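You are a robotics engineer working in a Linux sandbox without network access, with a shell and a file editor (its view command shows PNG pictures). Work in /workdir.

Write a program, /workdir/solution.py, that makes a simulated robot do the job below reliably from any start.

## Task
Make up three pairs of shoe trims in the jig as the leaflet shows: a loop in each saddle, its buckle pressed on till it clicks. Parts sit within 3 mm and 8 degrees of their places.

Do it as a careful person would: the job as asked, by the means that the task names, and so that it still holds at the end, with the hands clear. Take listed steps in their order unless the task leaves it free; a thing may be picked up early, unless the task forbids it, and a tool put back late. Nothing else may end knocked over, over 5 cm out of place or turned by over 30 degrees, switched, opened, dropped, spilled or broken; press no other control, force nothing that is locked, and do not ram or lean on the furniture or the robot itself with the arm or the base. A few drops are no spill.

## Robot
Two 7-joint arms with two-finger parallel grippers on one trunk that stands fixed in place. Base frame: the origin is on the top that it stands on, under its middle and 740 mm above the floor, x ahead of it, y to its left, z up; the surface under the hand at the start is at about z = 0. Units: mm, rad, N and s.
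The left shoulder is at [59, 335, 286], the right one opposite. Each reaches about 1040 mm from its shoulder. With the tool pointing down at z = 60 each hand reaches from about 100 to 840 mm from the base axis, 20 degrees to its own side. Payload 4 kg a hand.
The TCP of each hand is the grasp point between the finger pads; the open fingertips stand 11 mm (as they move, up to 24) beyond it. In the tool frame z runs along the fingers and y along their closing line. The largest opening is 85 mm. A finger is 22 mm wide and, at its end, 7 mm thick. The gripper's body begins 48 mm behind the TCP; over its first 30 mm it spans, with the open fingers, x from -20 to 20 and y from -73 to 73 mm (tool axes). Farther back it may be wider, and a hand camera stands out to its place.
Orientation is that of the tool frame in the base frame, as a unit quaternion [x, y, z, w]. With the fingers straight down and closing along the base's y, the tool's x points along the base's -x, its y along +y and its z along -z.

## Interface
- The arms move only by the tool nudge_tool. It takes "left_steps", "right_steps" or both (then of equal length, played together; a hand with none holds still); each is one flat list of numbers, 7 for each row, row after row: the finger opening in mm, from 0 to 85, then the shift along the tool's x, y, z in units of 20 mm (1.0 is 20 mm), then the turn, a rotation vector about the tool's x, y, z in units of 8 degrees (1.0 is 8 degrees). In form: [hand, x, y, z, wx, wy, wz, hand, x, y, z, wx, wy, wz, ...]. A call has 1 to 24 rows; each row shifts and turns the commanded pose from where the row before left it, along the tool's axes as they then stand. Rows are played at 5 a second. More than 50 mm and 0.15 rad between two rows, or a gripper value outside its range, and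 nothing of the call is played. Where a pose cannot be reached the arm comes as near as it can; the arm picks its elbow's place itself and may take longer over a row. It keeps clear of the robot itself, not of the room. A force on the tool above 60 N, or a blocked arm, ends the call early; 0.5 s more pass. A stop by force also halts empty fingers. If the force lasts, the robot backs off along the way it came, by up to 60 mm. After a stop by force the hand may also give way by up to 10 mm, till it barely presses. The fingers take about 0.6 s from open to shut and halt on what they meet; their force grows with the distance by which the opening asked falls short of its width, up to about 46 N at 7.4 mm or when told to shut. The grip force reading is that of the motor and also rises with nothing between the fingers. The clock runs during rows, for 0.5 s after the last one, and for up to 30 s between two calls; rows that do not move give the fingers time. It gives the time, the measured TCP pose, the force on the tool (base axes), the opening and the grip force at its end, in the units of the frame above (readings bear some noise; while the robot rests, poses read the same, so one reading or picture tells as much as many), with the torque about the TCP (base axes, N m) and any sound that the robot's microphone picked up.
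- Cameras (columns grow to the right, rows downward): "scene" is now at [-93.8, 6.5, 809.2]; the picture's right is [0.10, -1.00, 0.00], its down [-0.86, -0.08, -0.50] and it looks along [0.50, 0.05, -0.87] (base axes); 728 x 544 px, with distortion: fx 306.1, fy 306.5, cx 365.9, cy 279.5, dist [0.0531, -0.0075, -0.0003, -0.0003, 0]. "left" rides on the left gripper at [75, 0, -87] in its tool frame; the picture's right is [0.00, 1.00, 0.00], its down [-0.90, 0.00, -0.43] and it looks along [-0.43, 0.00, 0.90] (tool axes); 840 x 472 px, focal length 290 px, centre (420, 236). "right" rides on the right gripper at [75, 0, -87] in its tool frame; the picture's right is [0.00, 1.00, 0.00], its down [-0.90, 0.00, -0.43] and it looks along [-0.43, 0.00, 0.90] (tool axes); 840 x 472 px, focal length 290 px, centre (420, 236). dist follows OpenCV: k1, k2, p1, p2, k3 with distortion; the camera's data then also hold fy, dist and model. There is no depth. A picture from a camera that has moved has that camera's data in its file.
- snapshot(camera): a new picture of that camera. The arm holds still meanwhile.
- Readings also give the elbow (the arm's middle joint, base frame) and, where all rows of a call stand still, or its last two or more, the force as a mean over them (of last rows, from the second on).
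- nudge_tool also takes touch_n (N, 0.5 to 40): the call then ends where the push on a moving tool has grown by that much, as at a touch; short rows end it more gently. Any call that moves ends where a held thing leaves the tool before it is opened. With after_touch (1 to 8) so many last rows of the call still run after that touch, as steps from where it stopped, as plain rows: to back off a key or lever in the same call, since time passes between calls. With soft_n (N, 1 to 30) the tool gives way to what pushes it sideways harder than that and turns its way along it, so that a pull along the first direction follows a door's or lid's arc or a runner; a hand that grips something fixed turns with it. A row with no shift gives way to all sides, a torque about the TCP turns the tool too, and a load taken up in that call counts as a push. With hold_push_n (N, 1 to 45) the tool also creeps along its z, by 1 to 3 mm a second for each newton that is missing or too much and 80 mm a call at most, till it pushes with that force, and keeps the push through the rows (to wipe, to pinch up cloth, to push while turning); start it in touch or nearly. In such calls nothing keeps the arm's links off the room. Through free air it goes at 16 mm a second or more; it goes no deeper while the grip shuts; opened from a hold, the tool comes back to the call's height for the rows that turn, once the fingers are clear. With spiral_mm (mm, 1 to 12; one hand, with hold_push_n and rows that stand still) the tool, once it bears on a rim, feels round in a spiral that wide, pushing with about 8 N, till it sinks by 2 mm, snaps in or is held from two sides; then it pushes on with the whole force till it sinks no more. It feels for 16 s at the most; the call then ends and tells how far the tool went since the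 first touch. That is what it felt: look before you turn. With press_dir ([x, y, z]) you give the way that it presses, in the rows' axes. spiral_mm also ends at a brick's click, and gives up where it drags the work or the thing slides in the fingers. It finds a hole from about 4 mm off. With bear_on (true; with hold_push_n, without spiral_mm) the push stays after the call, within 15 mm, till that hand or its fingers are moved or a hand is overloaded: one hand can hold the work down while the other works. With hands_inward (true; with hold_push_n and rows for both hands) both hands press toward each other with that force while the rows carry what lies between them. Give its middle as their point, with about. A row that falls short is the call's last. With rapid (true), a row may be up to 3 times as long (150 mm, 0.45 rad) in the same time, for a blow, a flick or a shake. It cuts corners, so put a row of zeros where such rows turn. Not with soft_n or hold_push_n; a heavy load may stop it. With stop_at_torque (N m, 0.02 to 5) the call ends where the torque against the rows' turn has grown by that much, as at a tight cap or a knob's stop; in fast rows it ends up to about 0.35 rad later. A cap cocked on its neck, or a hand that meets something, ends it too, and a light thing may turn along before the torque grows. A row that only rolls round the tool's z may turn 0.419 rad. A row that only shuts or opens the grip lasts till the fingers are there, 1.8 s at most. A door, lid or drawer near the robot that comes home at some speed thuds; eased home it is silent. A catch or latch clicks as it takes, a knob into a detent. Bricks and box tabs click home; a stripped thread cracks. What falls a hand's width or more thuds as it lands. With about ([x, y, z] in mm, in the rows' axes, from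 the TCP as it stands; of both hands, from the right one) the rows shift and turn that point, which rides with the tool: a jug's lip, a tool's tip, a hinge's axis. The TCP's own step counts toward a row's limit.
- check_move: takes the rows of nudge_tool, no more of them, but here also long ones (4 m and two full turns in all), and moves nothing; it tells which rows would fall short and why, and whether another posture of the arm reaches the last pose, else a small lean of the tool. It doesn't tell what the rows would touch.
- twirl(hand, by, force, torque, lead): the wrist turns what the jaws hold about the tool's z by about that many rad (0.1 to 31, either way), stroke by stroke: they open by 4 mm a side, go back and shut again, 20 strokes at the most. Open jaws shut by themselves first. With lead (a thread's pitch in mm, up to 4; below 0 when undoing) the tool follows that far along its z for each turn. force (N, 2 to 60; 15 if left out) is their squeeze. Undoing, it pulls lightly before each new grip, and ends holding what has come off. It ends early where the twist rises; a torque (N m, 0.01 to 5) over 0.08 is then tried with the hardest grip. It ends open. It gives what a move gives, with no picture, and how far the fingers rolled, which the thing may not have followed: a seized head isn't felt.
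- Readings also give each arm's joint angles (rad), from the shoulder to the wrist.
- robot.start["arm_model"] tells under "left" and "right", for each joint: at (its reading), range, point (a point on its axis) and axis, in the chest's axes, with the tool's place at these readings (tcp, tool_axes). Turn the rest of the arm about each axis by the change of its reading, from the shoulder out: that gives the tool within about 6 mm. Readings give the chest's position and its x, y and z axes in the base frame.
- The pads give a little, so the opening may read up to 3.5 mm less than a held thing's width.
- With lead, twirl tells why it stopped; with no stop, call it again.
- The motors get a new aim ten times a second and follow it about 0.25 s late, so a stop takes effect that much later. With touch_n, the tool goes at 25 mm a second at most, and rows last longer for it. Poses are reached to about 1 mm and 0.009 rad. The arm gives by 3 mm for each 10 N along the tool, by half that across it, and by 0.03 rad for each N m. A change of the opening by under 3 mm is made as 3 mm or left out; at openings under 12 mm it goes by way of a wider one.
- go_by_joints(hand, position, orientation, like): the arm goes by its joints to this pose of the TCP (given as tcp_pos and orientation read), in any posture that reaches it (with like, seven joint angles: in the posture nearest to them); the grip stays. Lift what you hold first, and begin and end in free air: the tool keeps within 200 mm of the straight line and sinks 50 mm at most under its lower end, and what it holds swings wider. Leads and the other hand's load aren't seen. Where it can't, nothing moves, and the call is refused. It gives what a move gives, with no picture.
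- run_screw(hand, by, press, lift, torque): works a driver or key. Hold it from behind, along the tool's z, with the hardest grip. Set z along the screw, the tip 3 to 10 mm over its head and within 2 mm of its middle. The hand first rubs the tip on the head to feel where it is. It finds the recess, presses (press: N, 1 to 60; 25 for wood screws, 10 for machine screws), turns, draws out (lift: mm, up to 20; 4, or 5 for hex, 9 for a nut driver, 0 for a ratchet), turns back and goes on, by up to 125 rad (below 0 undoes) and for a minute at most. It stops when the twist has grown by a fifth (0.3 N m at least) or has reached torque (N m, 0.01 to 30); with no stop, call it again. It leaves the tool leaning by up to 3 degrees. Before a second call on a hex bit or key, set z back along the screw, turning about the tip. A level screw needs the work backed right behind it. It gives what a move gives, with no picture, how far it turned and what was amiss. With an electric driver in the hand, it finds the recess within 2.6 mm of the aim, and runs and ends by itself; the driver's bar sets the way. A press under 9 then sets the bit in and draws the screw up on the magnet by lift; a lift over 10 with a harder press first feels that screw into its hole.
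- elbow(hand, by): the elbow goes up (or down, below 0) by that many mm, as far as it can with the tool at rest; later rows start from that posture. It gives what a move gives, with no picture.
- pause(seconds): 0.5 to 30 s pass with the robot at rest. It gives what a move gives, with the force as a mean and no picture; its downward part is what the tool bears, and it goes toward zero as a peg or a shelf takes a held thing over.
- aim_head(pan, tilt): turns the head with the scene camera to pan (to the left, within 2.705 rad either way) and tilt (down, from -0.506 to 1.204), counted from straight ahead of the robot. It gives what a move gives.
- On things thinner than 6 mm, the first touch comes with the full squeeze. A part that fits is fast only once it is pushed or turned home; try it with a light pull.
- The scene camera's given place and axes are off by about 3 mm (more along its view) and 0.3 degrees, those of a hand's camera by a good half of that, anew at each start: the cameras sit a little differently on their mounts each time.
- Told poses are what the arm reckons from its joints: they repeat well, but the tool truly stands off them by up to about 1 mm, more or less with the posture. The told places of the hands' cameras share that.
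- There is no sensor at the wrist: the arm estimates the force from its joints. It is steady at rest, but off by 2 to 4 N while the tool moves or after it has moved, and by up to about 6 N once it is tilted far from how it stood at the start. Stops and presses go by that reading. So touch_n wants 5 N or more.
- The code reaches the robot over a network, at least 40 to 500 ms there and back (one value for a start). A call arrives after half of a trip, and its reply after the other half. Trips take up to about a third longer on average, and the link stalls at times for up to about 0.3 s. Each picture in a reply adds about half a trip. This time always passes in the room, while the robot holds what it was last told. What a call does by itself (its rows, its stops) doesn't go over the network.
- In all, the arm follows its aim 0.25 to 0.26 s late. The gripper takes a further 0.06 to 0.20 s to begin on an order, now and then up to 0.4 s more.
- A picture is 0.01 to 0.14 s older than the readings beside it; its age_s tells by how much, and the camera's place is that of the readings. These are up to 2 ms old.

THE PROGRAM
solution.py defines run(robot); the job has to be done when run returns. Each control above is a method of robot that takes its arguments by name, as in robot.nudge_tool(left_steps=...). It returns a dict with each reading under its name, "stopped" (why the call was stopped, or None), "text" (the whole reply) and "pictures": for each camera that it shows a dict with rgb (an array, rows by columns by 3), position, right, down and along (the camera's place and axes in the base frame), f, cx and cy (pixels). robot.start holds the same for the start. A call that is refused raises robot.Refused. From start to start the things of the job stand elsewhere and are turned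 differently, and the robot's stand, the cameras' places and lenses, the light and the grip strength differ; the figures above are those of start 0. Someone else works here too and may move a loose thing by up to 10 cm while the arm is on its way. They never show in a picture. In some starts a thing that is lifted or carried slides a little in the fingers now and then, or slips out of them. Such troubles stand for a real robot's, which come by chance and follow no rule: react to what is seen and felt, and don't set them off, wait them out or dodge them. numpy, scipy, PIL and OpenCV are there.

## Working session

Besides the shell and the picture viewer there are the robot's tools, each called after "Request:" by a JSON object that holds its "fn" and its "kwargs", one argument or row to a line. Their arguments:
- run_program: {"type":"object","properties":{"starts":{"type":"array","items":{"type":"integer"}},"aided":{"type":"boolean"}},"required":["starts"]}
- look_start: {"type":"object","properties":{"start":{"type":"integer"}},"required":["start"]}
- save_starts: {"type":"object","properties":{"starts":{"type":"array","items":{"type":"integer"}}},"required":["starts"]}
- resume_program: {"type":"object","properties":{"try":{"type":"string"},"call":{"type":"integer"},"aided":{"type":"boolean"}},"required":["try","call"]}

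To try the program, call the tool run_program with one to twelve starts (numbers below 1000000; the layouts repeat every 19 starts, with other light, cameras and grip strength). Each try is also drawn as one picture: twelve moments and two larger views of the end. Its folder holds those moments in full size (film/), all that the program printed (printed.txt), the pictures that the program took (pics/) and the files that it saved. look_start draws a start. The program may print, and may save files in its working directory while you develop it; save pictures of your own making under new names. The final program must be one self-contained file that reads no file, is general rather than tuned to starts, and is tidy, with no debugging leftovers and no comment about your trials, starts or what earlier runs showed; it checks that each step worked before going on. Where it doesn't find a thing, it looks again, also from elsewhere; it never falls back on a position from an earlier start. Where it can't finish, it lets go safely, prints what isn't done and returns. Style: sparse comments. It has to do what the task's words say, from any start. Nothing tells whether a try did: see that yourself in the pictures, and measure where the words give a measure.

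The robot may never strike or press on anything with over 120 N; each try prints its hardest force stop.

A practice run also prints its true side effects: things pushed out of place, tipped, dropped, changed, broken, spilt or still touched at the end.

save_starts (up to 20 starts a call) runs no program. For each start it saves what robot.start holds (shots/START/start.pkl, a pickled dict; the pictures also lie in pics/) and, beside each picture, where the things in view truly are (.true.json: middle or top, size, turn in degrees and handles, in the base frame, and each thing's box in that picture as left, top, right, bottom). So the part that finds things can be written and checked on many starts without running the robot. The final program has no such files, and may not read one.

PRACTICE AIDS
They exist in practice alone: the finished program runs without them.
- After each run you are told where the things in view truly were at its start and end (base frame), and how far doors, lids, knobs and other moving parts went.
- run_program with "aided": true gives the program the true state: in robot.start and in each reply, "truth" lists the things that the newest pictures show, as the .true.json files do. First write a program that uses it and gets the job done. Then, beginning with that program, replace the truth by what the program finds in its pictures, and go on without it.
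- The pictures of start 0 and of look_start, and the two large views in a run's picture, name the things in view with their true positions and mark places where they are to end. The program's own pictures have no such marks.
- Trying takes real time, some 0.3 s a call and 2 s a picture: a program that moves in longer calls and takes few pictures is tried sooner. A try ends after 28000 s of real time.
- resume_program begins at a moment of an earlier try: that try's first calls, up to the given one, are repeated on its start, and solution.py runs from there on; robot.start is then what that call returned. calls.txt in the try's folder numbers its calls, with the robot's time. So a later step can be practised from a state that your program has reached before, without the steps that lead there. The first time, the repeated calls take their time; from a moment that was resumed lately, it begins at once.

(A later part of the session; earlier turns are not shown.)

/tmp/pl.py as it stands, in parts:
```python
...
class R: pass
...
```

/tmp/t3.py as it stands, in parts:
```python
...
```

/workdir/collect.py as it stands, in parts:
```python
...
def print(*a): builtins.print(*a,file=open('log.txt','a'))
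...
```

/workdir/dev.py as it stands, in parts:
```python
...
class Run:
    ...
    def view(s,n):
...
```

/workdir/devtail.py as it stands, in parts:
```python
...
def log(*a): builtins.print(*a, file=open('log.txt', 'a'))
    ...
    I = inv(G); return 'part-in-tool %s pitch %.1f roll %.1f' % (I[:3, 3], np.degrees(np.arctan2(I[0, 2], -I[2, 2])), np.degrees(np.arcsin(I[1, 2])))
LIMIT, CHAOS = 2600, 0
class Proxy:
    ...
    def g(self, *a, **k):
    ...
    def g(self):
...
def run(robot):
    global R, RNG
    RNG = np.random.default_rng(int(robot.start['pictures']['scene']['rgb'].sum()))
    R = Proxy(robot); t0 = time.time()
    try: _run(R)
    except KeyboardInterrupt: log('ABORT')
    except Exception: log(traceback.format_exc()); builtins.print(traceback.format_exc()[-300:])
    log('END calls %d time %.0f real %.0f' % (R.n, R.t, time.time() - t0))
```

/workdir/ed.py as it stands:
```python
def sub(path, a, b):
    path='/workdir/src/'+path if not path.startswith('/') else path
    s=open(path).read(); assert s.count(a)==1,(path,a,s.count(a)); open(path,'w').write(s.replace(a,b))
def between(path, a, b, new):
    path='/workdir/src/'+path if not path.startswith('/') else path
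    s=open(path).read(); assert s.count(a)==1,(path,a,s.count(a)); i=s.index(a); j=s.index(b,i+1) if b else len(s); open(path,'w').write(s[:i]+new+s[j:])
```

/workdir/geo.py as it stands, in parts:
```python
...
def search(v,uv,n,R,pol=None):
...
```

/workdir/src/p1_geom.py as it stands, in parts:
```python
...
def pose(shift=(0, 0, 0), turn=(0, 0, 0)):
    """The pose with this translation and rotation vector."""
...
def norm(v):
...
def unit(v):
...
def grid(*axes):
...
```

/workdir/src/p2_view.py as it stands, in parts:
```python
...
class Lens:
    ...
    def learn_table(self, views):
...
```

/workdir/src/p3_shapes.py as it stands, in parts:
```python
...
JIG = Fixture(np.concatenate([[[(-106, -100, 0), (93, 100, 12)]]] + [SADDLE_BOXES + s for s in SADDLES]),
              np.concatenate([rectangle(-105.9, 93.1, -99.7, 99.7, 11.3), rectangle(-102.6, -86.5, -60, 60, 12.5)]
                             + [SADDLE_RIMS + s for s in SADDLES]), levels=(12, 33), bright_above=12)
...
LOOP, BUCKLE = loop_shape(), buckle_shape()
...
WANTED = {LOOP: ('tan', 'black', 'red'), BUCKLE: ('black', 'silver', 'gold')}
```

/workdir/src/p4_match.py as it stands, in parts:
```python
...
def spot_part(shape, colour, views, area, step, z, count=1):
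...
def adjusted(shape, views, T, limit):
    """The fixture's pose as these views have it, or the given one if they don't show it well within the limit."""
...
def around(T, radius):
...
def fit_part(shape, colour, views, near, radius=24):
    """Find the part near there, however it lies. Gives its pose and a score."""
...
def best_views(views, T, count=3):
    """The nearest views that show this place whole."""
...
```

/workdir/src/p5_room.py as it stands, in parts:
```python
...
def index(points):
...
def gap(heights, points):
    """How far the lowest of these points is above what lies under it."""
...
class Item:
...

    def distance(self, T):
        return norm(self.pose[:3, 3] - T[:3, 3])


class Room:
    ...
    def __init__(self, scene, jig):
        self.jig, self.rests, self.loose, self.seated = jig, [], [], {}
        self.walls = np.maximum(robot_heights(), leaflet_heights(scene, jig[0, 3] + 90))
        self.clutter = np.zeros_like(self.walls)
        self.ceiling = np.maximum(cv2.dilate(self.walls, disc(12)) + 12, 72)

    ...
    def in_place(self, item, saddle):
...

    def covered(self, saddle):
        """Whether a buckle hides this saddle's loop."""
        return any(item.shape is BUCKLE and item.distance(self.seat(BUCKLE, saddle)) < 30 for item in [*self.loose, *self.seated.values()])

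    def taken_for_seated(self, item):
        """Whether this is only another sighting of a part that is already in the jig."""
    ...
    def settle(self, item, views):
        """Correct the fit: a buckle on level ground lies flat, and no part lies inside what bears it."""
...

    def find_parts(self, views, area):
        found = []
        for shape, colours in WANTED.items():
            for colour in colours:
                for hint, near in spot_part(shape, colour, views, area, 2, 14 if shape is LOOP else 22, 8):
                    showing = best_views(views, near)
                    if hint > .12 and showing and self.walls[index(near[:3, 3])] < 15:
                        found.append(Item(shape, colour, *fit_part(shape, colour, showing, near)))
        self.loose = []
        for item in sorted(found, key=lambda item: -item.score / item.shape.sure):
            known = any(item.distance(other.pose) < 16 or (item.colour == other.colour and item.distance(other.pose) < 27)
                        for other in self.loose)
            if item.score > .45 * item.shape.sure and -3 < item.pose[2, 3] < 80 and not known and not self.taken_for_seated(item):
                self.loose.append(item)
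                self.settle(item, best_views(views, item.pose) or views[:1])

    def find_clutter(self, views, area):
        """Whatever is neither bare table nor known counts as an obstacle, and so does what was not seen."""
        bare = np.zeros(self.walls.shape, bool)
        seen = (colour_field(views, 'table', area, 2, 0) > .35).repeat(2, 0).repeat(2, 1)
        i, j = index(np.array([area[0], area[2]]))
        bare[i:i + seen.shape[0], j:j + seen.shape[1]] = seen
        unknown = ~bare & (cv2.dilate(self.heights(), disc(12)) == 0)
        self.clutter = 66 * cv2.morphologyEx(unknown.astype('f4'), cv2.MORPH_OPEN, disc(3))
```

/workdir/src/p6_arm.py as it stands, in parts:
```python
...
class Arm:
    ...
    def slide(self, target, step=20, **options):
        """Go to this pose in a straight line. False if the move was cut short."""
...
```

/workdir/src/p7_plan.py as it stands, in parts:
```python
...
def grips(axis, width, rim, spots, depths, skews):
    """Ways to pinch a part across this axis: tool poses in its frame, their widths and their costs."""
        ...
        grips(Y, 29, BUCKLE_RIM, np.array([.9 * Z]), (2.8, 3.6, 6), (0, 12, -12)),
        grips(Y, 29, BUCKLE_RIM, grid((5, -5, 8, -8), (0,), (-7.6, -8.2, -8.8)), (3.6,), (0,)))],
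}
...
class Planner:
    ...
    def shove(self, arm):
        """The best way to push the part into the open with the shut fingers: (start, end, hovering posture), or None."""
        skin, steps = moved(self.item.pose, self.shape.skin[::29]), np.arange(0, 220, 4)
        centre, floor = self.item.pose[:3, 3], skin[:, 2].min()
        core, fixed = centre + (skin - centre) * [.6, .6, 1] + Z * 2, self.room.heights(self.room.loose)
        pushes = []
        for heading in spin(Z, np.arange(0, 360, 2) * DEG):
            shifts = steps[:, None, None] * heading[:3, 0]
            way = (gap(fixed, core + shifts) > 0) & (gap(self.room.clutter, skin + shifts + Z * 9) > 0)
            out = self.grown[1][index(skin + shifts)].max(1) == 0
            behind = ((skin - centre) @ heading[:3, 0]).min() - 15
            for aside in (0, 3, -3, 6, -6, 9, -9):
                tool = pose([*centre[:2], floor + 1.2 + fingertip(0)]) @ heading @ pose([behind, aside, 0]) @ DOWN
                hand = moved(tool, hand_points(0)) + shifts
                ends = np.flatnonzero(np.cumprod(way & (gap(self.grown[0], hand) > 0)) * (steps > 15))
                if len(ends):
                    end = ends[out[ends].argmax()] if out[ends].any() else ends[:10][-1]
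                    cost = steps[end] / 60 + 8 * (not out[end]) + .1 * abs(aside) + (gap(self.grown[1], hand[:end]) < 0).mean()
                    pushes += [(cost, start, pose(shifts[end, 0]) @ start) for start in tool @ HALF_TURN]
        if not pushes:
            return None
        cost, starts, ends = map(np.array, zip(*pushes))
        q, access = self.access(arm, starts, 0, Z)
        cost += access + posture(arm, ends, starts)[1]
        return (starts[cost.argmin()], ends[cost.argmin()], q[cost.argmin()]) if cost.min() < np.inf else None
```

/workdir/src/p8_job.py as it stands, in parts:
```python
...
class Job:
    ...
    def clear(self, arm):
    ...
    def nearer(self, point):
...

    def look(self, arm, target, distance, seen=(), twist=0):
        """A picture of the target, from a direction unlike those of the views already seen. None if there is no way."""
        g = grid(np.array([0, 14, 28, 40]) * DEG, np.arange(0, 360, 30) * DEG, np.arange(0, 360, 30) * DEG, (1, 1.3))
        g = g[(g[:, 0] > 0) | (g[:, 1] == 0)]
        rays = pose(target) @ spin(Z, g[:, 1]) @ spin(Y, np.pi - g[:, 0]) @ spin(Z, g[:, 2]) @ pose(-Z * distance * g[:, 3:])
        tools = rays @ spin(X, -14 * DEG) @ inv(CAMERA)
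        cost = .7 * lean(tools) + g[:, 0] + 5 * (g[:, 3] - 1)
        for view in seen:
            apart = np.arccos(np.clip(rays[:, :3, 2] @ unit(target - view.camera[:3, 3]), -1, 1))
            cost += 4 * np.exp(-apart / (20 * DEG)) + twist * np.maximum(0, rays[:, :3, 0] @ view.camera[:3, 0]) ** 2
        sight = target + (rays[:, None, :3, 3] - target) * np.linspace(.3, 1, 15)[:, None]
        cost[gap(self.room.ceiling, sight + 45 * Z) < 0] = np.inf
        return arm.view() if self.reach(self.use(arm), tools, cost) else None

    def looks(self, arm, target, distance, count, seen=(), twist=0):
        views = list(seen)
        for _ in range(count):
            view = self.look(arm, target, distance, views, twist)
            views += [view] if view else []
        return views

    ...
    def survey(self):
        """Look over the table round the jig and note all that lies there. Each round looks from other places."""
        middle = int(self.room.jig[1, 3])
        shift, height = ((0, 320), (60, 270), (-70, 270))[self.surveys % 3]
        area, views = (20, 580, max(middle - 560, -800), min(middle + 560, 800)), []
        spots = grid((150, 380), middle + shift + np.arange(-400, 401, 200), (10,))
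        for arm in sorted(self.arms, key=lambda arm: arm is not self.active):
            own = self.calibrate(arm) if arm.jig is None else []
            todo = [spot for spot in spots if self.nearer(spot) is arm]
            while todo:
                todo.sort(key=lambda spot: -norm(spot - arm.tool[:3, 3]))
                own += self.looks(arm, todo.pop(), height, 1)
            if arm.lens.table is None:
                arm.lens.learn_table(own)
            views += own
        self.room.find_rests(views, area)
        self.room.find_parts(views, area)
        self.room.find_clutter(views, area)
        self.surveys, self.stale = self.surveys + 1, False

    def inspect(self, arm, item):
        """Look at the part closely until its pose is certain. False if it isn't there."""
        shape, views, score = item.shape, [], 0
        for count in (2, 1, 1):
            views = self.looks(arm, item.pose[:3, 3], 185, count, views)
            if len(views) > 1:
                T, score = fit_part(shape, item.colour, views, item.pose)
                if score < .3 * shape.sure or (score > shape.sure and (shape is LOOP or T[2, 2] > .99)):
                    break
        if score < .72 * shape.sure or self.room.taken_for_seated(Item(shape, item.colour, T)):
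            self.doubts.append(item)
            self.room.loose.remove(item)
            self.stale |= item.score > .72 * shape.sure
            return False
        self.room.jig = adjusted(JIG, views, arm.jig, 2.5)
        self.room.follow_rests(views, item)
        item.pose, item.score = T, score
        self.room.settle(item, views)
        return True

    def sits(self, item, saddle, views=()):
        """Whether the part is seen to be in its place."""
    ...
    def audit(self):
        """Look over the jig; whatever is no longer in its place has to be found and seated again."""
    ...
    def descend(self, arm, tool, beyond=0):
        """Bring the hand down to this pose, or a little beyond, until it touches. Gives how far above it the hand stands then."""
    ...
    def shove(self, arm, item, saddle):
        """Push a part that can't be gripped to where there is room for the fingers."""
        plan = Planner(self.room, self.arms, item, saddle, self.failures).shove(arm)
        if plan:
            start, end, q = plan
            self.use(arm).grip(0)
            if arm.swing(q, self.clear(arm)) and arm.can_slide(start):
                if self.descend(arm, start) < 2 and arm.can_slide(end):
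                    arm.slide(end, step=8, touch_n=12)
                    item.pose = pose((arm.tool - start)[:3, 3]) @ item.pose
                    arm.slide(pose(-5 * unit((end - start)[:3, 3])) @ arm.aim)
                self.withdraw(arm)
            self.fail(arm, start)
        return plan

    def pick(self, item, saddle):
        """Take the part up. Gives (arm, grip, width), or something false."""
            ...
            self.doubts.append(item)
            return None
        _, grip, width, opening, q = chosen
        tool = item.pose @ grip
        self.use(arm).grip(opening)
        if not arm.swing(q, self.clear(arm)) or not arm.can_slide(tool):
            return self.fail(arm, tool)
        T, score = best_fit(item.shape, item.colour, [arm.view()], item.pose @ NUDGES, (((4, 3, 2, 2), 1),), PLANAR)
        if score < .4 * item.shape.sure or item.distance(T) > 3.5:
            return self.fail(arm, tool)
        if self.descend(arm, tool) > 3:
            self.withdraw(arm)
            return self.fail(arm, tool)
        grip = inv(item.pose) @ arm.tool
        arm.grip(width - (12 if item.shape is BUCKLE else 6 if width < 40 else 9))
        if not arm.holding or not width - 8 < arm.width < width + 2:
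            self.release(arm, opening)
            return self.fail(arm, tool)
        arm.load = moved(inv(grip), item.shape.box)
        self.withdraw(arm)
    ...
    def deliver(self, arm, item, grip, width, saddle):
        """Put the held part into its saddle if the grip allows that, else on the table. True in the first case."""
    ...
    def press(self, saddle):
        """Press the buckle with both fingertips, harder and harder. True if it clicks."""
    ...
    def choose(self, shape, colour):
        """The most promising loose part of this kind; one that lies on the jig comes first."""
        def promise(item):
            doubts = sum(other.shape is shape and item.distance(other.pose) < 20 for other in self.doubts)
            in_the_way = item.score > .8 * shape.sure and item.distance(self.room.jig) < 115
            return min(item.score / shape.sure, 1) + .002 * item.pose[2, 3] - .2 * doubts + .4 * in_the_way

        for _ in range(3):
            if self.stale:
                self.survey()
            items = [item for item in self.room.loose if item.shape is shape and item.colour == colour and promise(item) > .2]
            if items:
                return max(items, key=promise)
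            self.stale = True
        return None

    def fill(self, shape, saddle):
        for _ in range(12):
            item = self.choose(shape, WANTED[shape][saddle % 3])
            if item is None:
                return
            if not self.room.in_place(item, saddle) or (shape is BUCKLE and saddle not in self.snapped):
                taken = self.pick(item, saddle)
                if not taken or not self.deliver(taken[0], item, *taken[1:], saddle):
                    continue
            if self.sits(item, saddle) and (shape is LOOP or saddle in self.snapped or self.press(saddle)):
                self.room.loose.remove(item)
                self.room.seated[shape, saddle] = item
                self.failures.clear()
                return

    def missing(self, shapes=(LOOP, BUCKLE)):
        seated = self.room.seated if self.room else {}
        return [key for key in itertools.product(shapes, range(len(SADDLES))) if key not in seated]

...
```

View /workdir/v/a.png

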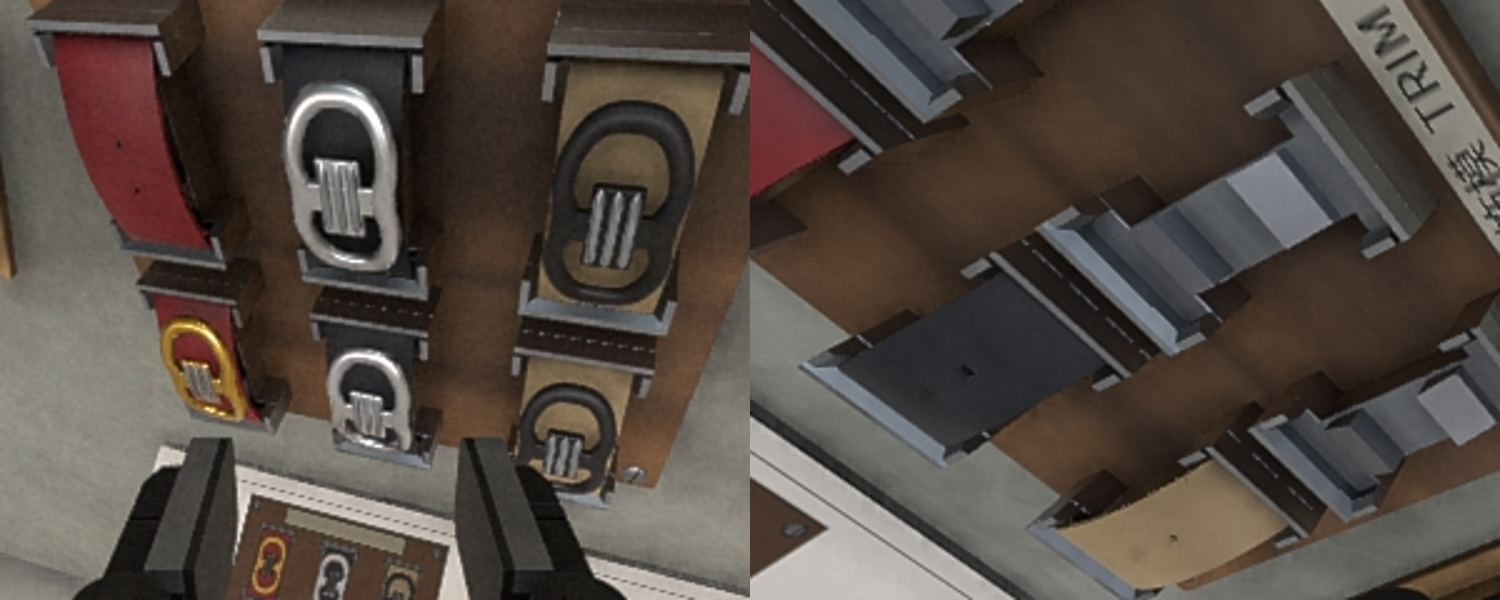

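```bash
cd /workdir && cat > /tmp/e5.py <<'E'
exec(open('/workdir/ed.py').read())
sub('p7_plan.py', "(-7.6, -8.2, -8.8)), (3.6,), (0,)))],", "(-7.6, -8.2, -8.8)), (3.6,), (0,)),\n        grips(X, 55.2, grid((0,), range(-5, 6), (-3,)), np.array([-3 * Z]), (5.5, 8, 11), (0, 8, -8, 16, -16)))],")
sub('p7_plan.py', "way & (gap(self.grown[0], hand) > 0))", "way & (gap(obstacles, hand) > 0))")
sub('p7_plan.py', "        pushes = []\n", "        obstacles, pushes = np.maximum(self.grown[0], self.room.clutter), []\n")
sub('p5_room.py', "self.jig, self.rests, self.loose, self.seated = jig, [], [], {}", "self.jig, self.rests, self.loose, self.seated, self.traces = jig, [], [], {}, []")
sub('p5_room.py', '''    def distance(self, T):
''', '''    def like(self, other):
        return self.shape is other.shape and self.colour == other.colour

    def distance(self, T):
''')
sub('p5_room.py', "    def covered(", '''    def trust(self, item):
        """The item's score against that of a clear sighting. A poorer one will do where such a part may have fallen."""
        expected = any(item.like(trace) and norm((item.pose - trace.pose)[:2, 3]) < 130 for trace in self.traces)
        return item.score / item.shape.sure * (1.7 if expected else 1)

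    def covered(''')
between('p5_room.py', "    def find_parts(", "    def find_clutter(", '''    def find_parts(self, views, area):
        found = []
        for shape, colours in WANTED.items():
            for colour in colours:
                spots = spot_part(shape, colour, views, area, 2, 14 if shape is LOOP else 22, 16)
                spots = [T for hint, T in spots if hint > .12 and self.walls[index(T[:3, 3])] < 15][:8]
                for trace in [trace for trace in self.traces if trace.shape is shape and trace.colour == colour][-2:]:
                    nearby = spot_part(shape, colour, views, around(trace.pose, 130), 2, 20, 5)
                    spots += [T for hint, T in nearby if hint > .04 and all(norm((T - other)[:2, 3]) > 12 for other in spots)]
                for T in spots:
                    if best_views(views, T):
                        found.append(Item(shape, colour, *fit_part(shape, colour, best_views(views, T), T)))
        self.loose = []
        for item in sorted(found, key=lambda item: -item.score / item.shape.sure):
            known = any(item.distance(other.pose) < 16 or (item.colour == other.colour and item.distance(other.pose) < 27)
                        for other in self.loose)
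            if self.trust(item) > .45 and -3 < item.pose[2, 3] < 80 and not known and not self.taken_for_seated(item):
                self.loose.append(item)
                self.settle(item, best_views(views, item.pose) or views[:1])

''')
sub('p8_job.py', "def look(self, arm, target, distance, seen=(), twist=0):", "def look(self, arm, target, distance, seen=(), twist=0, facing=Z):")
sub('p8_job.py', "+ 5 * (g[:, 3] - 1)\n", "+ 5 * (g[:, 3] - 1) + 6 * np.maximum(0, .7 - abs(rays[:, :3, 2] @ facing))\n")
sub('p8_job.py', "seen=(), twist=0):\n        views = list(seen)", "seen=(), **wishes):\n        views = list(seen)")
sub('p8_job.py', "self.look(arm, target, distance, views, twist)", "self.look(arm, target, distance, views, **wishes)")
sub('p8_job.py', """            if arm.lens.table is None:
                arm.lens.learn_table(own)
""", """            for trace in self.room.traces[-1:]:
                own += self.looks(arm, trace.pose[:3, 3] * [1, 1, 0], 230, 2 * (self.nearer(trace.pose[:3, 3]) is arm))
            if arm.lens.table is None:
                arm.lens.learn_table(own)
""")
between('p8_job.py', "        shape, views, score = item.shape, [], 0", "        self.room.jig = adjusted(JIG, views, arm.jig, 2.5)", '''        shape, views, seen = item.shape, [], Item(item.shape, item.colour, item.pose, 0)
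        for count in (2, 3, 4):
            face = seen.pose[:3, 2]
            views = [view for view in views if abs(unit((view.camera - seen.pose)[:3, 3]) @ face) > .3]
            views = self.looks(arm, item.pose[:3, 3], 185, count - len(views), views, facing=face)
            if len(views) > 1:
                seen.pose, seen.score = fit_part(shape, item.colour, views, item.pose)
                if self.room.trust(seen) < .3 or (seen.score > shape.sure and (shape is LOOP or seen.pose[2, 2] > .99)):
                    break
        if self.room.trust(seen) < .72 or self.room.taken_for_seated(seen):
            self.doubts.append(item)
            self.room.loose.remove(item)
            self.stale |= item.score > .72 * shape.sure
            return False
''')
sub('p8_job.py', "        item.pose, item.score = T, score\n", "        item.pose, item.score = seen.pose, seen.score\n")
sub('p8_job.py', "if score < .4 * item.shape.sure or item.distance(T) > 3.5:", "if score < .35 * min(item.score, item.shape.sure) or item.distance(T) > 3.5:")
between('p8_job.py', "    def fill(", "    def missing(", '''    def attempt(self, item, saddle):
        """One try at getting the part into its place."""
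        if not self.room.in_place(item, saddle) or (item.shape is BUCKLE and saddle not in self.snapped):
            taken = self.pick(item, saddle)
            if not taken:
                return False
            delivered = self.deliver(taken[0], item, *taken[1:], saddle)
            self.room.trace(item, taken[0].tool)
            if not delivered:
                return False
        return self.sits(item, saddle) and (item.shape is LOOP or saddle in self.snapped or self.press(saddle))

    def fill(self, shape, saddle):
        room = self.room
        for _ in range(12):
            item = self.choose(shape, WANTED[shape][saddle % 3])
            if item is None or (shape is BUCKLE and (LOOP, saddle) not in room.seated):
                return
            if self.attempt(item, saddle):
                room.loose.remove(item)
                room.seated[shape, saddle] = item
                room.traces = [trace for trace in room.traces if item.distance(trace.pose) > 100]
                self.failures.clear()
                return

''')
sub('p8_job.py', "        if self.descend(arm, tool) > 3:\n", "        self.room.trace(item, tool)\n        if self.descend(arm, tool) > 3:\n")
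sub('p8_job.py', """                    arm.slide(pose(-5 *""", """                    self.room.trace(item, item.pose)
                    arm.slide(pose(-5 *""")
sub('p5_room.py', "    def trust(", '''    def trace(self, item, T):
        self.traces.append(Item(item.shape, item.colour, T))

    def trust(''')
sub('p8_job.py', "                room.traces = [trace for trace in room.traces if item.distance(trace.pose) > 100]\n", "                del room.traces[known:]\n")
sub('p8_job.py', "            if self.attempt(item, saddle):\n", "            known = len(room.traces)\n            if self.attempt(item, saddle):\n")
sub('p8_job.py', """            if self.stale:
                self.survey()
            items =""", """            if self.stale:
                self.survey()
                if self.room.traces and self.room.traces[-1].distance(self.room.jig) < 200:
                    self.audit()
            items =""")
sub('/workdir/devtail.py', "LIMIT, CHAOS = 2600, 0", "LIMIT, CHAOS = 2600, .5")
sub('/workdir/devtail.py', "log('END calls %d time %.0f real %.0f' % (R.n, R.t, time.time() - t0))", "import resource; log('END calls %d time %.0f real %.0f cpu %.0f rss %d' % (R.n, R.t, time.time() - t0, time.process_time(), resource.getrusage(0).ru_maxrss // 1024))")
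E
python /tmp/e5.py; sh mk.sh; python /tmp/t3.py 2>&1 | tr '\n' ' '
```

```text
1641 solution.py
import 137 data 307 jig 382 18 rests 424 parts 424 clutter 424 plan 436 plan 436 plan 436 plan 436 plan 436 plan 436 
```

Request:
{"fn": "run_program", "kwargs": {
  "starts": [1,9,16,2,8,13,6],
  "aided": true
}}

```text
start 1: the program ran to its end; ended at 2602 s after 1204 calls; force stops 0; side effects: none; picture: runs/028_start1/film.png
truly, at the start (base frame, mm): slotted loop middle [167.0, 132.0, 6.0], turned 88.0 degrees; slotted loop middle [208.0, 238.0, 9.0], turned 158.0 degrees; slotted loop middle [353.0, 213.0, 12.0], turned 179.0 degrees; slotted loop middle [168.0, 397.0, 6.0], turned -167.0 degrees; slotted loop middle [443.0, 381.0, 6.0], turned -35.0 degrees; slotted loop middle [206.0, 37.0, 18.0], turned -92.0 degrees; pronged buckle middle [157.0, -175.0, 23.0], turned -3.0 degrees; pronged buckle middle [249.0, -57.0, 23.0], turned -2.0 degrees; pronged buckle middle [160.0, -55.0, 23.0], turned -1.0 degrees; pronged buckle middle [248.0, -116.0, 23.0], turned 0.0 degrees; pronged buckle middle [158.0, -115.0, 23.0], turned 1.0 degrees; pronged buckle middle [247.0, -176.0, 23.0], turned 2.0 degrees; leaflet middle [529.0, 34.0, 133.0], turned -91.0 degrees; buckle rest middle [203.0, -116.0, 9.0], turned -91.0 degrees; punch stand middle [330.0, 560.0, 22.0], turned -90.0 degrees; loop rest middle [305.0, 320.0, 9.0], turned -90.0 degrees
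truly, at the end (base frame, mm):

start 9: the program ran to its end; ended at 2601 s after 1327 calls; force stops 1, the hardest at 60 N; side effects: tj buckle silver1 is still touched; picture: runs/028_start9/film.png
truly, at the start (base frame, mm): slotted loop middle [284.0, 382.0, 9.0], turned -146.0 degrees; slotted loop middle [131.0, 253.0, 6.0], turned -79.0 degrees; slotted loop middle [264.0, 174.0, 6.0], turned -167.0 degrees; slotted loop middle [369.0, 119.0, 12.0], turned 118.0 degrees; slotted loop middle [375.0, 357.0, 15.0], turned 55.0 degrees; slotted loop middle [399.0, 262.0, 12.0], turned 8.0 degrees; pronged buckle middle [82.0, -209.0, 23.0], turned -13.0 degrees; pronged buckle middle [193.0, -109.0, 23.0], turned -12.0 degrees; pronged buckle middle [105.0, -92.0, 23.0], turned -11.0 degrees; pronged buckle middle [182.0, -168.0, 23.0], turned -10.0 degrees; pronged buckle middle [94.0, -151.0, 23.0], turned -9.0 degrees; pronged buckle middle [170.0, -227.0, 23.0], turned -8.0 degrees; leaflet middle [548.0, -22.0, 133.0], turned -84.0 degrees; loop rest middle [311.0, 279.0, 9.0], turned -87.0 degrees; gauge peg middle [305.0, 466.0, 45.0], turned -90.0 degrees; wide hole punch middle [255.0, 466.0, 34.0], turned -90.0 degrees
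truly, at the end (base frame, mm): slotted loop middle [305.0, 114.0, 32.0], turned 180.0 degrees; slotted loop middle [217.0, 114.0, 32.0], turned 0.0 degrees; slotted loop middle [217.0, 50.0, 32.0], turned -180.0 degrees; slotted loop middle [305.0, 50.0, 32.0], turned -179.0 degrees; slotted loop middle [305.0, -14.0, 32.0], turned 0.0 degrees; slotted loop middle [217.0, -14.0, 32.0], turned 0.0 degrees; pronged buckle middle [217.0, 114.0, 38.0], turned 0.0 degrees; pronged buckle middle [305.0, 114.0, 38.0], turned 1.0 degrees; pronged buckle middle [217.0, 50.0, 38.0], turned -1.0 degrees; pronged buckle middle [402.0, -60.0, 5.0], turned 91.0 degrees; pronged buckle middle [217.0, -14.0, 38.0], turned -179.0 degrees; pronged buckle middle [305.0, -14.0, 38.0], turned 2.0 degrees; leaflet middle [551.0, -28.0, 133.0], turned -84.0 degrees; leather swatch middle [307.0, -600.0, 19.0], turned -90.0 degrees; buckle rest middle [137.0, -161.0, 9.0], turned -102.0 degrees; leather swatch middle [229.0, -600.0, 19.0], turned -90.0 degrees

start 16: the program ran to its end; ended at 2603 s after 1302 calls; force stops 1, the hardest at 60 N; side effects: none; picture: runs/028_start16/film.png
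truly, at the start (base frame, mm): slotted loop middle [355.0, 362.0, 6.0], turned 139.0 degrees; slotted loop middle [143.0, 393.0, 6.0], turned -14.0 degrees; slotted loop middle [127.0, 251.0, 6.0], turned 70.0 degrees; slotted loop middle [367.0, 232.0, 9.0], turned 86.0 degrees; slotted loop middle [278.0, 333.0, 15.0], turned 103.0 degrees; slotted loop middle [196.0, 268.0, 16.0], turned 114.0 degrees; pronged buckle middle [94.0, -241.0, 23.0], turned 11.0 degrees; pronged buckle middle [155.0, -104.0, 23.0], turned 12.0 degrees; pronged buckle middle [68.0, -124.0, 23.0], turned 13.0 degrees; pronged buckle middle [169.0, -162.0, 23.0], turned 14.0 degrees; pronged buckle middle [81.0, -183.0, 23.0], turned 15.0 degrees; pronged buckle middle [182.0, -221.0, 23.0], turned 16.0 degrees; leaflet middle [522.0, 20.0, 133.0], turned -84.0 degrees; gauge peg middle [305.0, 466.0, 45.0], turned -90.0 degrees; fine hole punch middle [305.0, 510.0, 34.0], turned -90.0 degrees; wide hole punch middle [255.0, 466.0, 34.0], turned -90.0 degrees
truly, at the end (base frame, mm): slotted loop middle [305.0, 114.0, 32.0], turned 0.0 degrees; slotted loop middle [217.0, 114.0, 32.0], turned 0.0 degrees; slotted loop middle [305.0, 50.0, 32.0], turned 0.0 degrees; slotted loop middle [217.0, 50.0, 32.0], turned -180.0 degrees; slotted loop middle [305.0, -14.0, 32.0], turned 180.0 degrees; slotted loop middle [217.0, -14.0, 32.0], turned 0.0 degrees; pronged buckle middle [217.0, 114.0, 38.0], turned 0.0 degrees; pronged buckle middle [305.0, 114.0, 38.0], turned 1.0 degrees; pronged buckle middle [315.0, 88.0, 21.0], turned -24.0 degrees; pronged buckle middle [305.0, 50.0, 38.0], turned 0.0 degrees; pronged buckle middle [305.0, -14.0, 38.0], turned 1.0 degrees; pronged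 buckle middle [182.0, -221.0, 23.0], turned 16.0 degrees; loop rest middle [256.0, 272.0, 9.0], turned -90.0 degrees; leaflet middle [522.0, 19.0, 133.0], turned -84.0 degrees; leather swatch middle [307.0, -600.0, 19.0], turned -90.0 degrees; leather swatch middle [229.0, -600.0, 19.0], turned -90.0 degrees

start 2: the program ran to its end; ended at 2603 s after 1295 calls; force stops 0; side effects: none; picture: runs/028_start2/film.png
truly, at the start (base frame, mm): slotted loop middle [236.0, 313.0, 6.0], turned 64.0 degrees; slotted loop middle [171.0, 153.0, 6.0], turned -87.0 degrees; slotted loop middle [238.0, 128.0, 24.0], turned -92.0 degrees; slotted loop middle [436.0, 47.0, 6.0], turned -63.0 degrees; slotted loop middle [308.0, 288.0, 6.0], turned 94.0 degrees; slotted loop middle [368.0, 151.0, 24.0], turned -18.0 degrees; pronged buckle middle [253.0, -378.0, 23.0], turned 29.0 degrees; pronged buckle middle [268.0, -229.0, 23.0], turned 30.0 degrees; pronged buckle middle [191.0, -275.0, 23.0], turned 31.0 degrees; pronged buckle middle [299.0, -280.0, 23.0], turned 32.0 degrees; pronged buckle middle [222.0, -326.0, 23.0], turned 33.0 degrees; pronged buckle middle [330.0, -332.0, 23.0], turned 34.0 degrees; leaflet middle [603.0, -59.0, 133.0], turned -85.0 degrees; buckle rest middle [260.0, -303.0, 9.0], turned -59.0 degrees; loop rest middle [319.0, 159.0, 9.0], turned -90.0 degrees; leather swatch middle [357.0, -700.0, 19.0], turned -90.0 degrees
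truly, at the end (base frame, mm):

start 8: the program ran to its end; ended at 2603 s after 1386 calls; force stops 1, the hardest at 60 N; side effects: none; picture: runs/028_start8/film.png
truly, at the start (base frame, mm): slotted loop middle [165.0, 306.0, 6.0], turned 104.0 degrees; slotted loop middle [469.0, 400.0, 12.0], turned 97.0 degrees; slotted loop middle [391.0, 260.0, 15.0], turned 59.0 degrees; slotted loop middle [413.0, 171.0, 12.0], turned 111.0 degrees; slotted loop middle [216.0, 450.0, 6.0], turned -44.0 degrees; slotted loop middle [484.0, 299.0, 9.0], turned 73.0 degrees; pronged buckle middle [284.0, -230.0, 23.0], turned 23.0 degrees; pronged buckle middle [314.0, -83.0, 23.0], turned 24.0 degrees; pronged buckle middle [233.0, -121.0, 23.0], turned 25.0 degrees; pronged buckle middle [340.0, -137.0, 23.0], turned 26.0 degrees; pronged buckle middle [259.0, -175.0, 23.0], turned 27.0 degrees; pronged buckle middle [365.0, -191.0, 23.0], turned 28.0 degrees; loop rest middle [372.0, 347.0, 9.0], turned -92.0 degrees; leaflet middle [578.0, 13.0, 133.0], turned -88.0 degrees; gauge peg middle [355.0, 516.0, 45.0], turned -90.0 degrees; buckle rest middle [299.0, -156.0, 9.0], turned -65.0 degrees
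truly, at the end (base frame, mm): slotted loop middle [267.0, 164.0, 32.0], turned -180.0 degrees; slotted loop middle [267.0, 100.0, 32.0], turned 180.0 degrees; slotted loop middle [267.0, 36.0, 32.0], turned 0.0 degrees; slotted loop middle [355.0, 36.0, 32.0], turned 0.0 degrees; pronged buckle middle [378.0, -298.0, 5.0], turned 119.0 degrees; pronged buckle middle [139.0, 59.0, 5.0], turned 57.0 degrees; pronged buckle middle [267.0, 100.0, 38.0], turned -177.0 degrees; pronged buckle middle [342.0, -22.0, 5.0], turned 7.0 degrees; pronged buckle middle [267.0, 36.0, 38.0], turned 1.0 degrees; leather swatch middle [201.0, -550.0, 19.0], turned -90.0 degrees; leather swatch middle [279.0, -550.0, 19.0], turned -90.0 degrees; leather swatch middle [123.0, -550.0, 19.0], turned -90.0 degrees; swatch rest middle [240.0, -550.0, 9.0], turned -90.0 degrees; leather swatch middle [357.0, -550.0, 19.0], turned -90.0 degrees; buckle rest middle [299.0, -156.0, 9.0], turned -65.0 degrees; loop rest middle [372.0, 347.0, 9.0], turned -92.0 degrees

start 13: the program ran to its end; ended at 2601 s after 1204 calls; force stops 1, the hardest at 60 N; side effects: none; picture: runs/028_start13/film.png
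truly, at the start (base frame, mm): slotted loop middle [413.0, -313.0, 13.0], turned -107.0 degrees; slotted loop middle [395.0, -124.0, 6.0], turned 108.0 degrees; slotted loop middle [134.0, -398.0, 6.0], turned 7.0 degrees; slotted loop middle [319.0, -190.0, 13.0], turned -1.0 degrees; slotted loop middle [144.0, -114.0, 6.0], turned -124.0 degrees; slotted loop middle [254.0, -120.0, 16.0], turned 83.0 degrees; pronged buckle middle [161.0, -568.0, 23.0], turned -22.0 degrees; pronged buckle middle [287.0, -486.0, 23.0], turned -21.0 degrees; pronged buckle middle [202.0, -455.0, 23.0], turned -20.0 degrees; pronged buckle middle [266.0, -543.0, 23.0], turned -19.0 degrees; pronged buckle middle [181.0, -512.0, 23.0], turned -18.0 degrees; pronged buckle middle [245.0, -599.0, 23.0], turned -17.0 degrees; leather swatch middle [123.0, -950.0, 19.0], turned -90.0 degrees; leaflet middle [575.0, -254.0, 133.0], turned -86.0 degrees; leather swatch middle [201.0, -950.0, 19.0], turned -90.0 degrees; gauge peg middle [355.0, 116.0, 45.0], turned -90.0 degrees
truly, at the end (base frame, mm):

start 6: the program ran to its end; ended at 2601 s after 1190 calls; force stops 1, the hardest at 60 N; side effects: none; picture: runs/028_start6/film.png
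truly, at the start (base frame, mm): slotted loop middle [308.0, 314.0, 15.0], turned -95.0 degrees; slotted loop middle [391.0, 305.0, 6.0], turned -141.0 degrees; slotted loop middle [425.0, -87.0, 12.0], turned 35.0 degrees; slotted loop middle [197.0, -16.0, 12.0], turned -60.0 degrees; slotted loop middle [268.0, 147.0, 15.0], turned -131.0 degrees; slotted loop middle [428.0, 39.0, 6.0], turned -85.0 degrees; pronged buckle middle [219.0, -303.0, 23.0], turned -18.0 degrees; pronged buckle middle [339.0, -214.0, 23.0], turned -17.0 degrees; pronged buckle middle [253.0, -188.0, 23.0], turned -16.0 degrees; pronged buckle middle [322.0, -271.0, 23.0], turned -15.0 degrees; pronged buckle middle [236.0, -246.0, 23.0], turned -14.0 degrees; pronged buckle middle [305.0, -329.0, 23.0], turned -13.0 degrees; leaflet middle [591.0, -24.0, 133.0], turned -86.0 degrees; buckle rest middle [279.0, -259.0, 9.0], turned -106.0 degrees; loop rest middle [258.0, 224.0, 9.0], turned -106.0 degrees; gauge peg middle [355.0, 416.0, 45.0], turned -90.0 degrees
truly, at the end (base frame, mm): slotted loop middle [355.0, 64.0, 32.0], turned 0.0 degrees; slotted loop middle [267.0, 64.0, 32.0], turned -180.0 degrees; slotted loop middle [267.0, 0.0, 32.0], turned 0.0 degrees; slotted loop middle [355.0, 0.0, 32.0], turned 0.0 degrees; slotted loop middle [267.0, -64.0, 32.0], turned -180.0 degrees; slotted loop middle [355.0, -64.0, 32.0], turned -180.0 degrees; pronged buckle middle [355.0, 64.0, 38.0], turned 0.0 degrees; pronged buckle middle [267.0, 64.0, 38.0], turned -1.0 degrees; pronged buckle middle [141.0, 61.0, 5.0], turned -61.0 degrees; pronged buckle middle [355.0, 0.0, 38.0], turned -1.0 degrees; pronged buckle middle [441.0, -258.0, 5.0], turned 123.0 degrees; pronged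 buckle middle [143.0, -22.0, 5.0], turned -27.0 degrees; loop rest middle [258.0, 225.0, 9.0], turned -106.0 degrees; fine hole punch middle [305.0, 504.0, 34.0], turned -90.0 degrees; wide hole punch middle [355.0, 504.0, 34.0], turned -90.0 degrees; gauge peg middle [305.0, 460.0, 45.0], turned -90.0 degrees
```

```bash
cd /workdir && cat > ch <<'E'
#!/bin/sh
# condensed story: ch RUN from to maxlines
/workdir/lg $1 ${2:-0} ${3:-99999} 9000 400 | python3 -c "
import sys,re
out=[]
for l in sys.stdin:
    l=l.strip(); n=l.split()[0]
    f=lambda s:re.sub(r'(-?\d+)\.\d*',r'\1',s)
    if ' choose ' in l: out.append('\n'+n+' '+f(l.split('choose ')[1]).replace(' buckle','B').replace(' loop','L'))
    elif 'SURVEY' in l: out.append('S')
    elif 'AUDIT' in l: out.append('A%d'%l.count('('))
    elif ' inspect ' in l:
        p=l.split(); out.append('i:'+(p[3] if p[3]=='False' else p[3]+' t'+f(re.search(r' t(\S+)',l)[1])+' e'+f(l.split('err ')[1].split(']')[0])+']'+l.split()[-1] if 'err' in l else p[3]))
    elif ' pick ' in l and 'FAIL' not in l: out.append('p:'+l.split('pick ')[1].replace(' lean ','/').replace('right','R').replace('left','L'))
    elif 'CHAOS' in l: out.append('CHAOS'+f(l.split('now')[1]).replace('array',''))
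    elif 'FAIL' in l: p=l.split(); out.append('F:'+p[2]+p[3])
    elif 'SHOVE' in l: out.append('SHOVE'+(' None' if 'None' in l else ' '+f(l.split('part')[1].split(']')[0])+']'))
    elif ' laid ' in l: out.append('laid'+f(l.split('laid')[1]))
    elif 'insert' in l: out.append('ins'+l.split()[2][0])
    elif ' sits ' in l: out.append('sits'+l.split()[2][0])
    elif ' press ' in l: out.append('press'+l.split()[2][0])
    elif 'REFUSED' in l: out.append('REF')
    elif 'left the tool' in l and not l.split()[1]=='2': out.append('LEFT')
    elif 'limit at 60' in l: out.append('60N')
    elif 'END' in l or 'Error' in l: out.append('\n'+l)
s=' '.join(out).replace(' p:None','').replace(' p:False','')
s=re.sub(r'( sitsT){3,}',' sitsT*',s)
print(s)
" | cut -c1-${5:-230} | head -${4:-60}
E
chmod +x ch; ./ch 028_start1 0 99999 70
```

```text
S 
#39 tanL [209 238 10] y156 t14 i:0.80 t12 e[-0 -0 -0]13 p:L w29/18 CHAOS (([-57, 135, 11 ]), 179, 160) S A12 
#90 tanL [253 234 10] y178 t160 i:0.67 t161 e[-0 0 -0]160 p:L w66/19 laid [360 -60 6] y90 t180 
#112 tanL [360 -60 6] y90 t180 i:0.80 t178 e[0 -1 -0]178 p:R w29/61 F:lay_aside1372 F:lay_aside1372 F:lay_aside1372 F:lay_aside1372 F:lay_aside1372 F:put_back1385 laid [359 -61 5] y90 t178 
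#134 tanL [359 -61 5] y90 t178 i:0.81 t178 e[1 -1 -0]179 p:R w29/47 F:lay_aside1372 laid [360 -60 6] y-60 t0 
#157 tanL [360 -60 6] y-60 t0 i:0.66 t0 e[-0 -0 1]0 F:shove1319 SHOVE  [340 -64 6] 
#174 tanL [340 -64 6] y120 t0 i:0.77 t2 e[-1 0 1]0 p:L w29/2 insT sitsT 
#199 blackL [168 396 6] y12 t1 i:0.75 t0 e[-0 -0 0]0 p:L w29/23 insT sitsT 
#224 redL [207 35 17] y87 t0 i:0.80 t1 e[-0 -0 0]0 p:L w66/1 laid [140 20 6] y150 t0 
#245 redL [444 377 8] y143 t1 i:0.92 t0 e[-0 -0 -0]0 p:L w29/1 insT sitsT 
#272 tanL [166 132 6] y87 t176 i:0.72 t176 e[-0 -0 0]178 p:L w29/57 F:lay_aside1372 F:lay_aside1372 F:lay_aside1372 laid [360 -100 6] y60 t0 
#294 tanL [360 -100 6] y60 t0 i:0.76 t1 e[0 0 0]0 p:L w29/2 insT sitsT 
#320 blackL [353 211 11] y178 t154 i:0.68 t153 e[-0 -0 1]153 F:pick1347 
#330 blackL [352 212 13] y178 t153 i:0.81 t151 e[1 -1 -0]153 p:R w66/38 F:put_back1385 laid [354 211 11] y178 t151 
#351 blackL [354 211 11] y178 t151 i:0.78 t152 e[0 -1 -0]153 p:R w66/39 F:put_back1385 laid [353 212 11] y177 t152 
#371 blackL [353 212 11] y177 t152 i:0.68 t178 e[-0 0 1]179 F:shove1319 SHOVE  [398 218 6] 
#386 blackL [398 218 6] y172 t178 i:0.85 t177 e[-0 -0 -0]178 F:shove1319 SHOVE  [421 219 6 ] 
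#399 blackL [421 219 6 ] y-179 t177 i:0.70 t158 e[-0 -0 0]159 p:L w29/21 laid [380 -60 6] y150 t180 
#420 blackL [380 -60 6] y150 t180 i:0.80 t177 e[1 -1 0 ]178 p:R w66/2 F:lay_aside1372 F:lay_aside1372 F:lay_aside1372 F:lay_aside1372 F:lay_aside1372 F:put_back1385 laid [382 -60 6 ] y149 t177 
#442 blackL [382 -60 6 ] y149 t177 i:0.77 t178 e[-1 -0 0]179 i:0.83 t177 e[0 -1 0]179 F:shove1319 SHOVE  [385 -80 6] 
#466 blackL [385 -80 6] y149 t177 i:0.78 t179 e[1 -0 -0]178 p:R w29/41 REF REF REF laid [360 -100 6] y-90 t0 
#493 blackL [360 -100 6] y-90 t0 i:0.83 t1 e[0 -0 0]0 p:R w29/1 insT sitsT 
#519 redL [140 20 6] y150 t0 i:0.98 t0 e[1 -0 -0]0 p:R w29/1 insT sitsT* A6 
#552 blackB [157 -145 22] y-0 t0 i:0.53 t0 e[-0 0 -0]0 p:L w29/0 CHAOS (([-27, -192, 11 ]), -1, 180) S sitsT* A6 
#607 blackB [248 -56 22] y-2 t0 i:0.51 t0 e[-0 -0 -0]0 p:L w29/0 CHAOS (([-12, -40, 30 ]), -90, 32) S sitsT* A6 
#663 blackB [282 -94 9] y179 t180 i:0.44 t180 e[0 -1 -1]180 p:R w55/0 laid [360 -100 3] y-90 t180 
#688 blackB [360 -100 3] y-90 t180 i:0.59 p:R w29/60 F:lay_aside1372 F:lay_aside1372 F:lay_aside1372 F:lay_aside1372 F:lay_aside1372 F:put_back1385 laid [361 -100 3] y89 t180 
#713 blackB [361 -100 3] y89 t180 i:0.51 t180 e[1 -1 -1]180 F:pick1344 
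#726 blackB [361 -101 3] y89 t180 i:0.56 t180 e[1 -1 -1]180 F:shove1319 SHOVE  [376 -102 4] 
#748 blackB [376 -102 4] y89 t180 i:0.51 t180 e[0 -1 -1]180 F:pick1344 
#759 blackB [372 -103 3] y85 t180 i:0.50 t180 e[0 -0 -1]180 F:pick1344 
#770 blackB [372 -102 3] y85 t180 i:0.52 t180 e[0 -1 -1]180 p:R w29/0 laid [360 -100 3] y120 t180 
#793 blackB [360 -100 3] y120 t180 i:0.57 t180 e[1 -1 -1]180 p:R w55/0 laid [360 -60 3] y180 t180 
#818 blackB [360 -60 3] y180 t180 i:0.48 t180 e[1 -1 -1]180 F:shove1319 SHOVE  [353 -75 4] 
#836 blackB [353 -75 4] y-178 t180 i:0.48 t180 e[1 -1 -1]180 F:shove1319 SHOVE  [356 -84 4 ] 
#856 silverB [248 -119 22] y-179 t0 i:0.55 t0 e[0 -1 -0]0 p:R w29/0 laid [140 60 4] y-150 t0 
#876 silverB [159 -54 22] y-1 t0 i:0.57 t0 e[1 -1 -0]0 p:R w29/0 laid [360 -180 4] y-30 t0 
#895 silverB [140 60 4] y-150 t0 i:0.35 t0 e[0 -1 -0]0 p:R w29/0 laid [140 60 4] y30 t0 
#921 silverB [360 -180 4] y-30 t0 i:0.57 t0 e[0 -1 -0]0 F:shove1319 SHOVE  [368 -193 4] 
#934 silverB [368 -193 4] y150 t0 i:0.46 t0 e[0 -0 -0]0 p:R w29/0 laid [360 -220 4] y150 t0 
#955 silverB [360 -220 4] y150 t0 i:0.47 t0 e[1 -1 -0]0 p:R w29/0 laid [360 -220 4] y150 t0 
#976 silverB [360 -220 4] y150 t0 i:0.47 t0 e[0 -1 -0]0 p:R w29/0 laid [360 -220 4] y150 t0 
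#997 silverB [360 -220 4] y150 t0 i:0.48 t0 e[0 -0 -0]0 p:R w29/0 laid [360 -220 4] y150 t0 
#1018 silverB [360 -220 4] y150 t0 i:0.47 t0 e[0 -1 -0]0 p:R w29/0 laid [360 -220 4] y150 t0 
#1039 silverB [360 -220 4] y150 t0 i:0.36 t0 e[0 -1 -0]0 p:R w29/0 laid [360 -220 4] y150 t0 
#1064 silverB [360 -220 4] y150 t0 i:0.46 t0 e[0 -1 -0]0 p:R w29/0 laid [360 -220 4] y150 t0 
#1085 silverB [360 -220 4] y150 t0 i:0.40 t0 e[0 -0 -0]0 p:R w29/0 laid [360 -220 4] y150 t0 
#1112 goldB [247 -178 22] y-178 t0 i:0.64 t0 e[1 -1 -0]0 p:R w29/0 insT sitsT pressT 
#1148 blackB [356 -84 4 ] y166 t180 i:0.54 t180 e[1 -1 -1]180 p:R w55/0 laid [360 -60 3] y-90 t180 
#1173 blackB [360 -60 3] y-90 t180 i:0.58 t180 e[1 -1 -1]180 p:R w29/60 F:lay_aside1372 F:lay_aside1372 F:lay_aside1372 F:lay_aside1372 F:lay_aside1372 F:put_back1385 laid [361 -60 3] y90 t180 
#1197 blackB [361 -60 3] y90 t180 
END calls 1205 time 2601 real 2305 cpu 229 rss 308
```

```bash
cd /workdir && sed -n 1362,1386p runs/028_start1/solution.py | head -0; ./lg 028_start1 120 157 40 190; ./al 028_start1 122 133
```

```text
 #126 lower h -0.4 [360.3 -97.5 22.3] y90.2 t118.4 off [0. -0.2] F [1.5, 0.4, 1.5]
 #128 pick right w29 lean 61
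 #129 held w26.7  [3.6 0.1 40.3] pitch -120.1 roll 0.1 | was  [3.2 -0. 39.6] pitch -120.1 roll 0.1 err [0.2 -1.2 -0.4] -0.5 tilt 178
 #129 FAIL lay_aside 1372 right [360.6 -69.6 56.2] y-91.1 t121.9 at [360.6 -98.4 98.7] w 26.7
 #129 FAIL lay_aside 1372 right [354.6 -132. 56.2] y118.9 t121.9 at [360.6 -98.4 98.7] w 26.7
 #129 FAIL lay_aside 1372 right [365.4 -148. 56.2] y-61.1 t121.9 at [360.6 -98.4 98.7] w 26.7
 #129 FAIL lay_aside 1372 right [359.4 -170.4 56.2] y88.9 t121.9 at [360.6 -98.4 98.7] w 26.7
 #129 FAIL lay_aside 1372 right [360.6 -189.6 56.2] y-91.1 t121.9 at [360.6 -98.4 98.7] w 26.7
 #132 lower h -0.1 [359.7 -98.6 21.9] y89.0 t118.5 off [0.2 0.4] F [0.7, 0.2, 2.8]
 #134 FAIL put_back 1385 right [359.7 -98.6 21.9] y89.0 t118.5 at [360.2 -98.2 96.5] w 36.8
 #134 laid [359.7 -61.4 5.8] y90.8 t178.4
 #134 deliver False
#134 t339 choose tan loop [359.7 -61.4 5.8] y90.8 t178.4
 #140 inspect right 0.81 [360. -61. 5.9] y90.8 t178.5 err [1. -1. -0.1] -0.2 tilt 179
 #147 lower h -0.2 [360.8 -94. 25.7] y-90.2 t133.2 off [0.1 0.3] F [2.1, 0.8, 2.0]
 #149 pick right w29 lean 47
 #150 held w26.7  [-17.2 -0.7 41.1] pitch 133.2 roll -0.0 | was  [-8. -0. 37.2] pitch 131.9 roll -0.0 err [1.1 7.1 4.2] -3.3 tilt 180
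 #150 FAIL lay_aside 1372 right [349.3 -59.1 61.3] y4.7 t108.7 at [361.3 -93.7 102.8] w 26.7
 #155 lower h -2.7 [355.4 -50.3 61.3] y-55.3 t108.7 off [0.2 -0.3] F [-0.5, 2.1, 3.0]
 #157 laid [360. -60. 6.] y-60.0 t0.0
 #157 deliver False
#157 t396 choose tan loop [360. -60. 6.] y-60.0 t0.0
122 go_by r [360.7,-97.7,96.2] F [1.9,-0.2,3.6] w 42.3 0.1 
125 nudge r [360.0,-97.2,37.8] F [1.1,1.2,2.8] w 42.3 0.0 42.0 touch_n: 15 
126 nudge r [360.3,-97.7,21.9] F [1.5,0.4,1.5] w 42.3 0.0 42.0 touch_n: 6 
127 nudge r [360.3,-97.8,22.1] F [1.7,0.4,2.0] w 26.7 18.0 23.0 
128 nudge r [360.6,-98.4,98.7] F [0.9,1.2,1.8] w 26.7 17.6 23.0 
130 go_by r [360.1,-98.6,99.4] F [1.8,0.5,1.4] w 26.7 18.0 
131 nudge r [359.9,-98.3,36.9] F [2.2,0.7,1.5] w 26.7 18.3 23.0 touch_n: 15 
132 nudge r [359.9,-98.2,21.8] F [0.7,0.2,2.8] w 26.7 17.9 23.0 touch_n: 6 : TOUCH
133 nudge r [360.0,-98.3,21.9] F [0.7,0.3,2.8] w 36.8 0.1 37.0 
```

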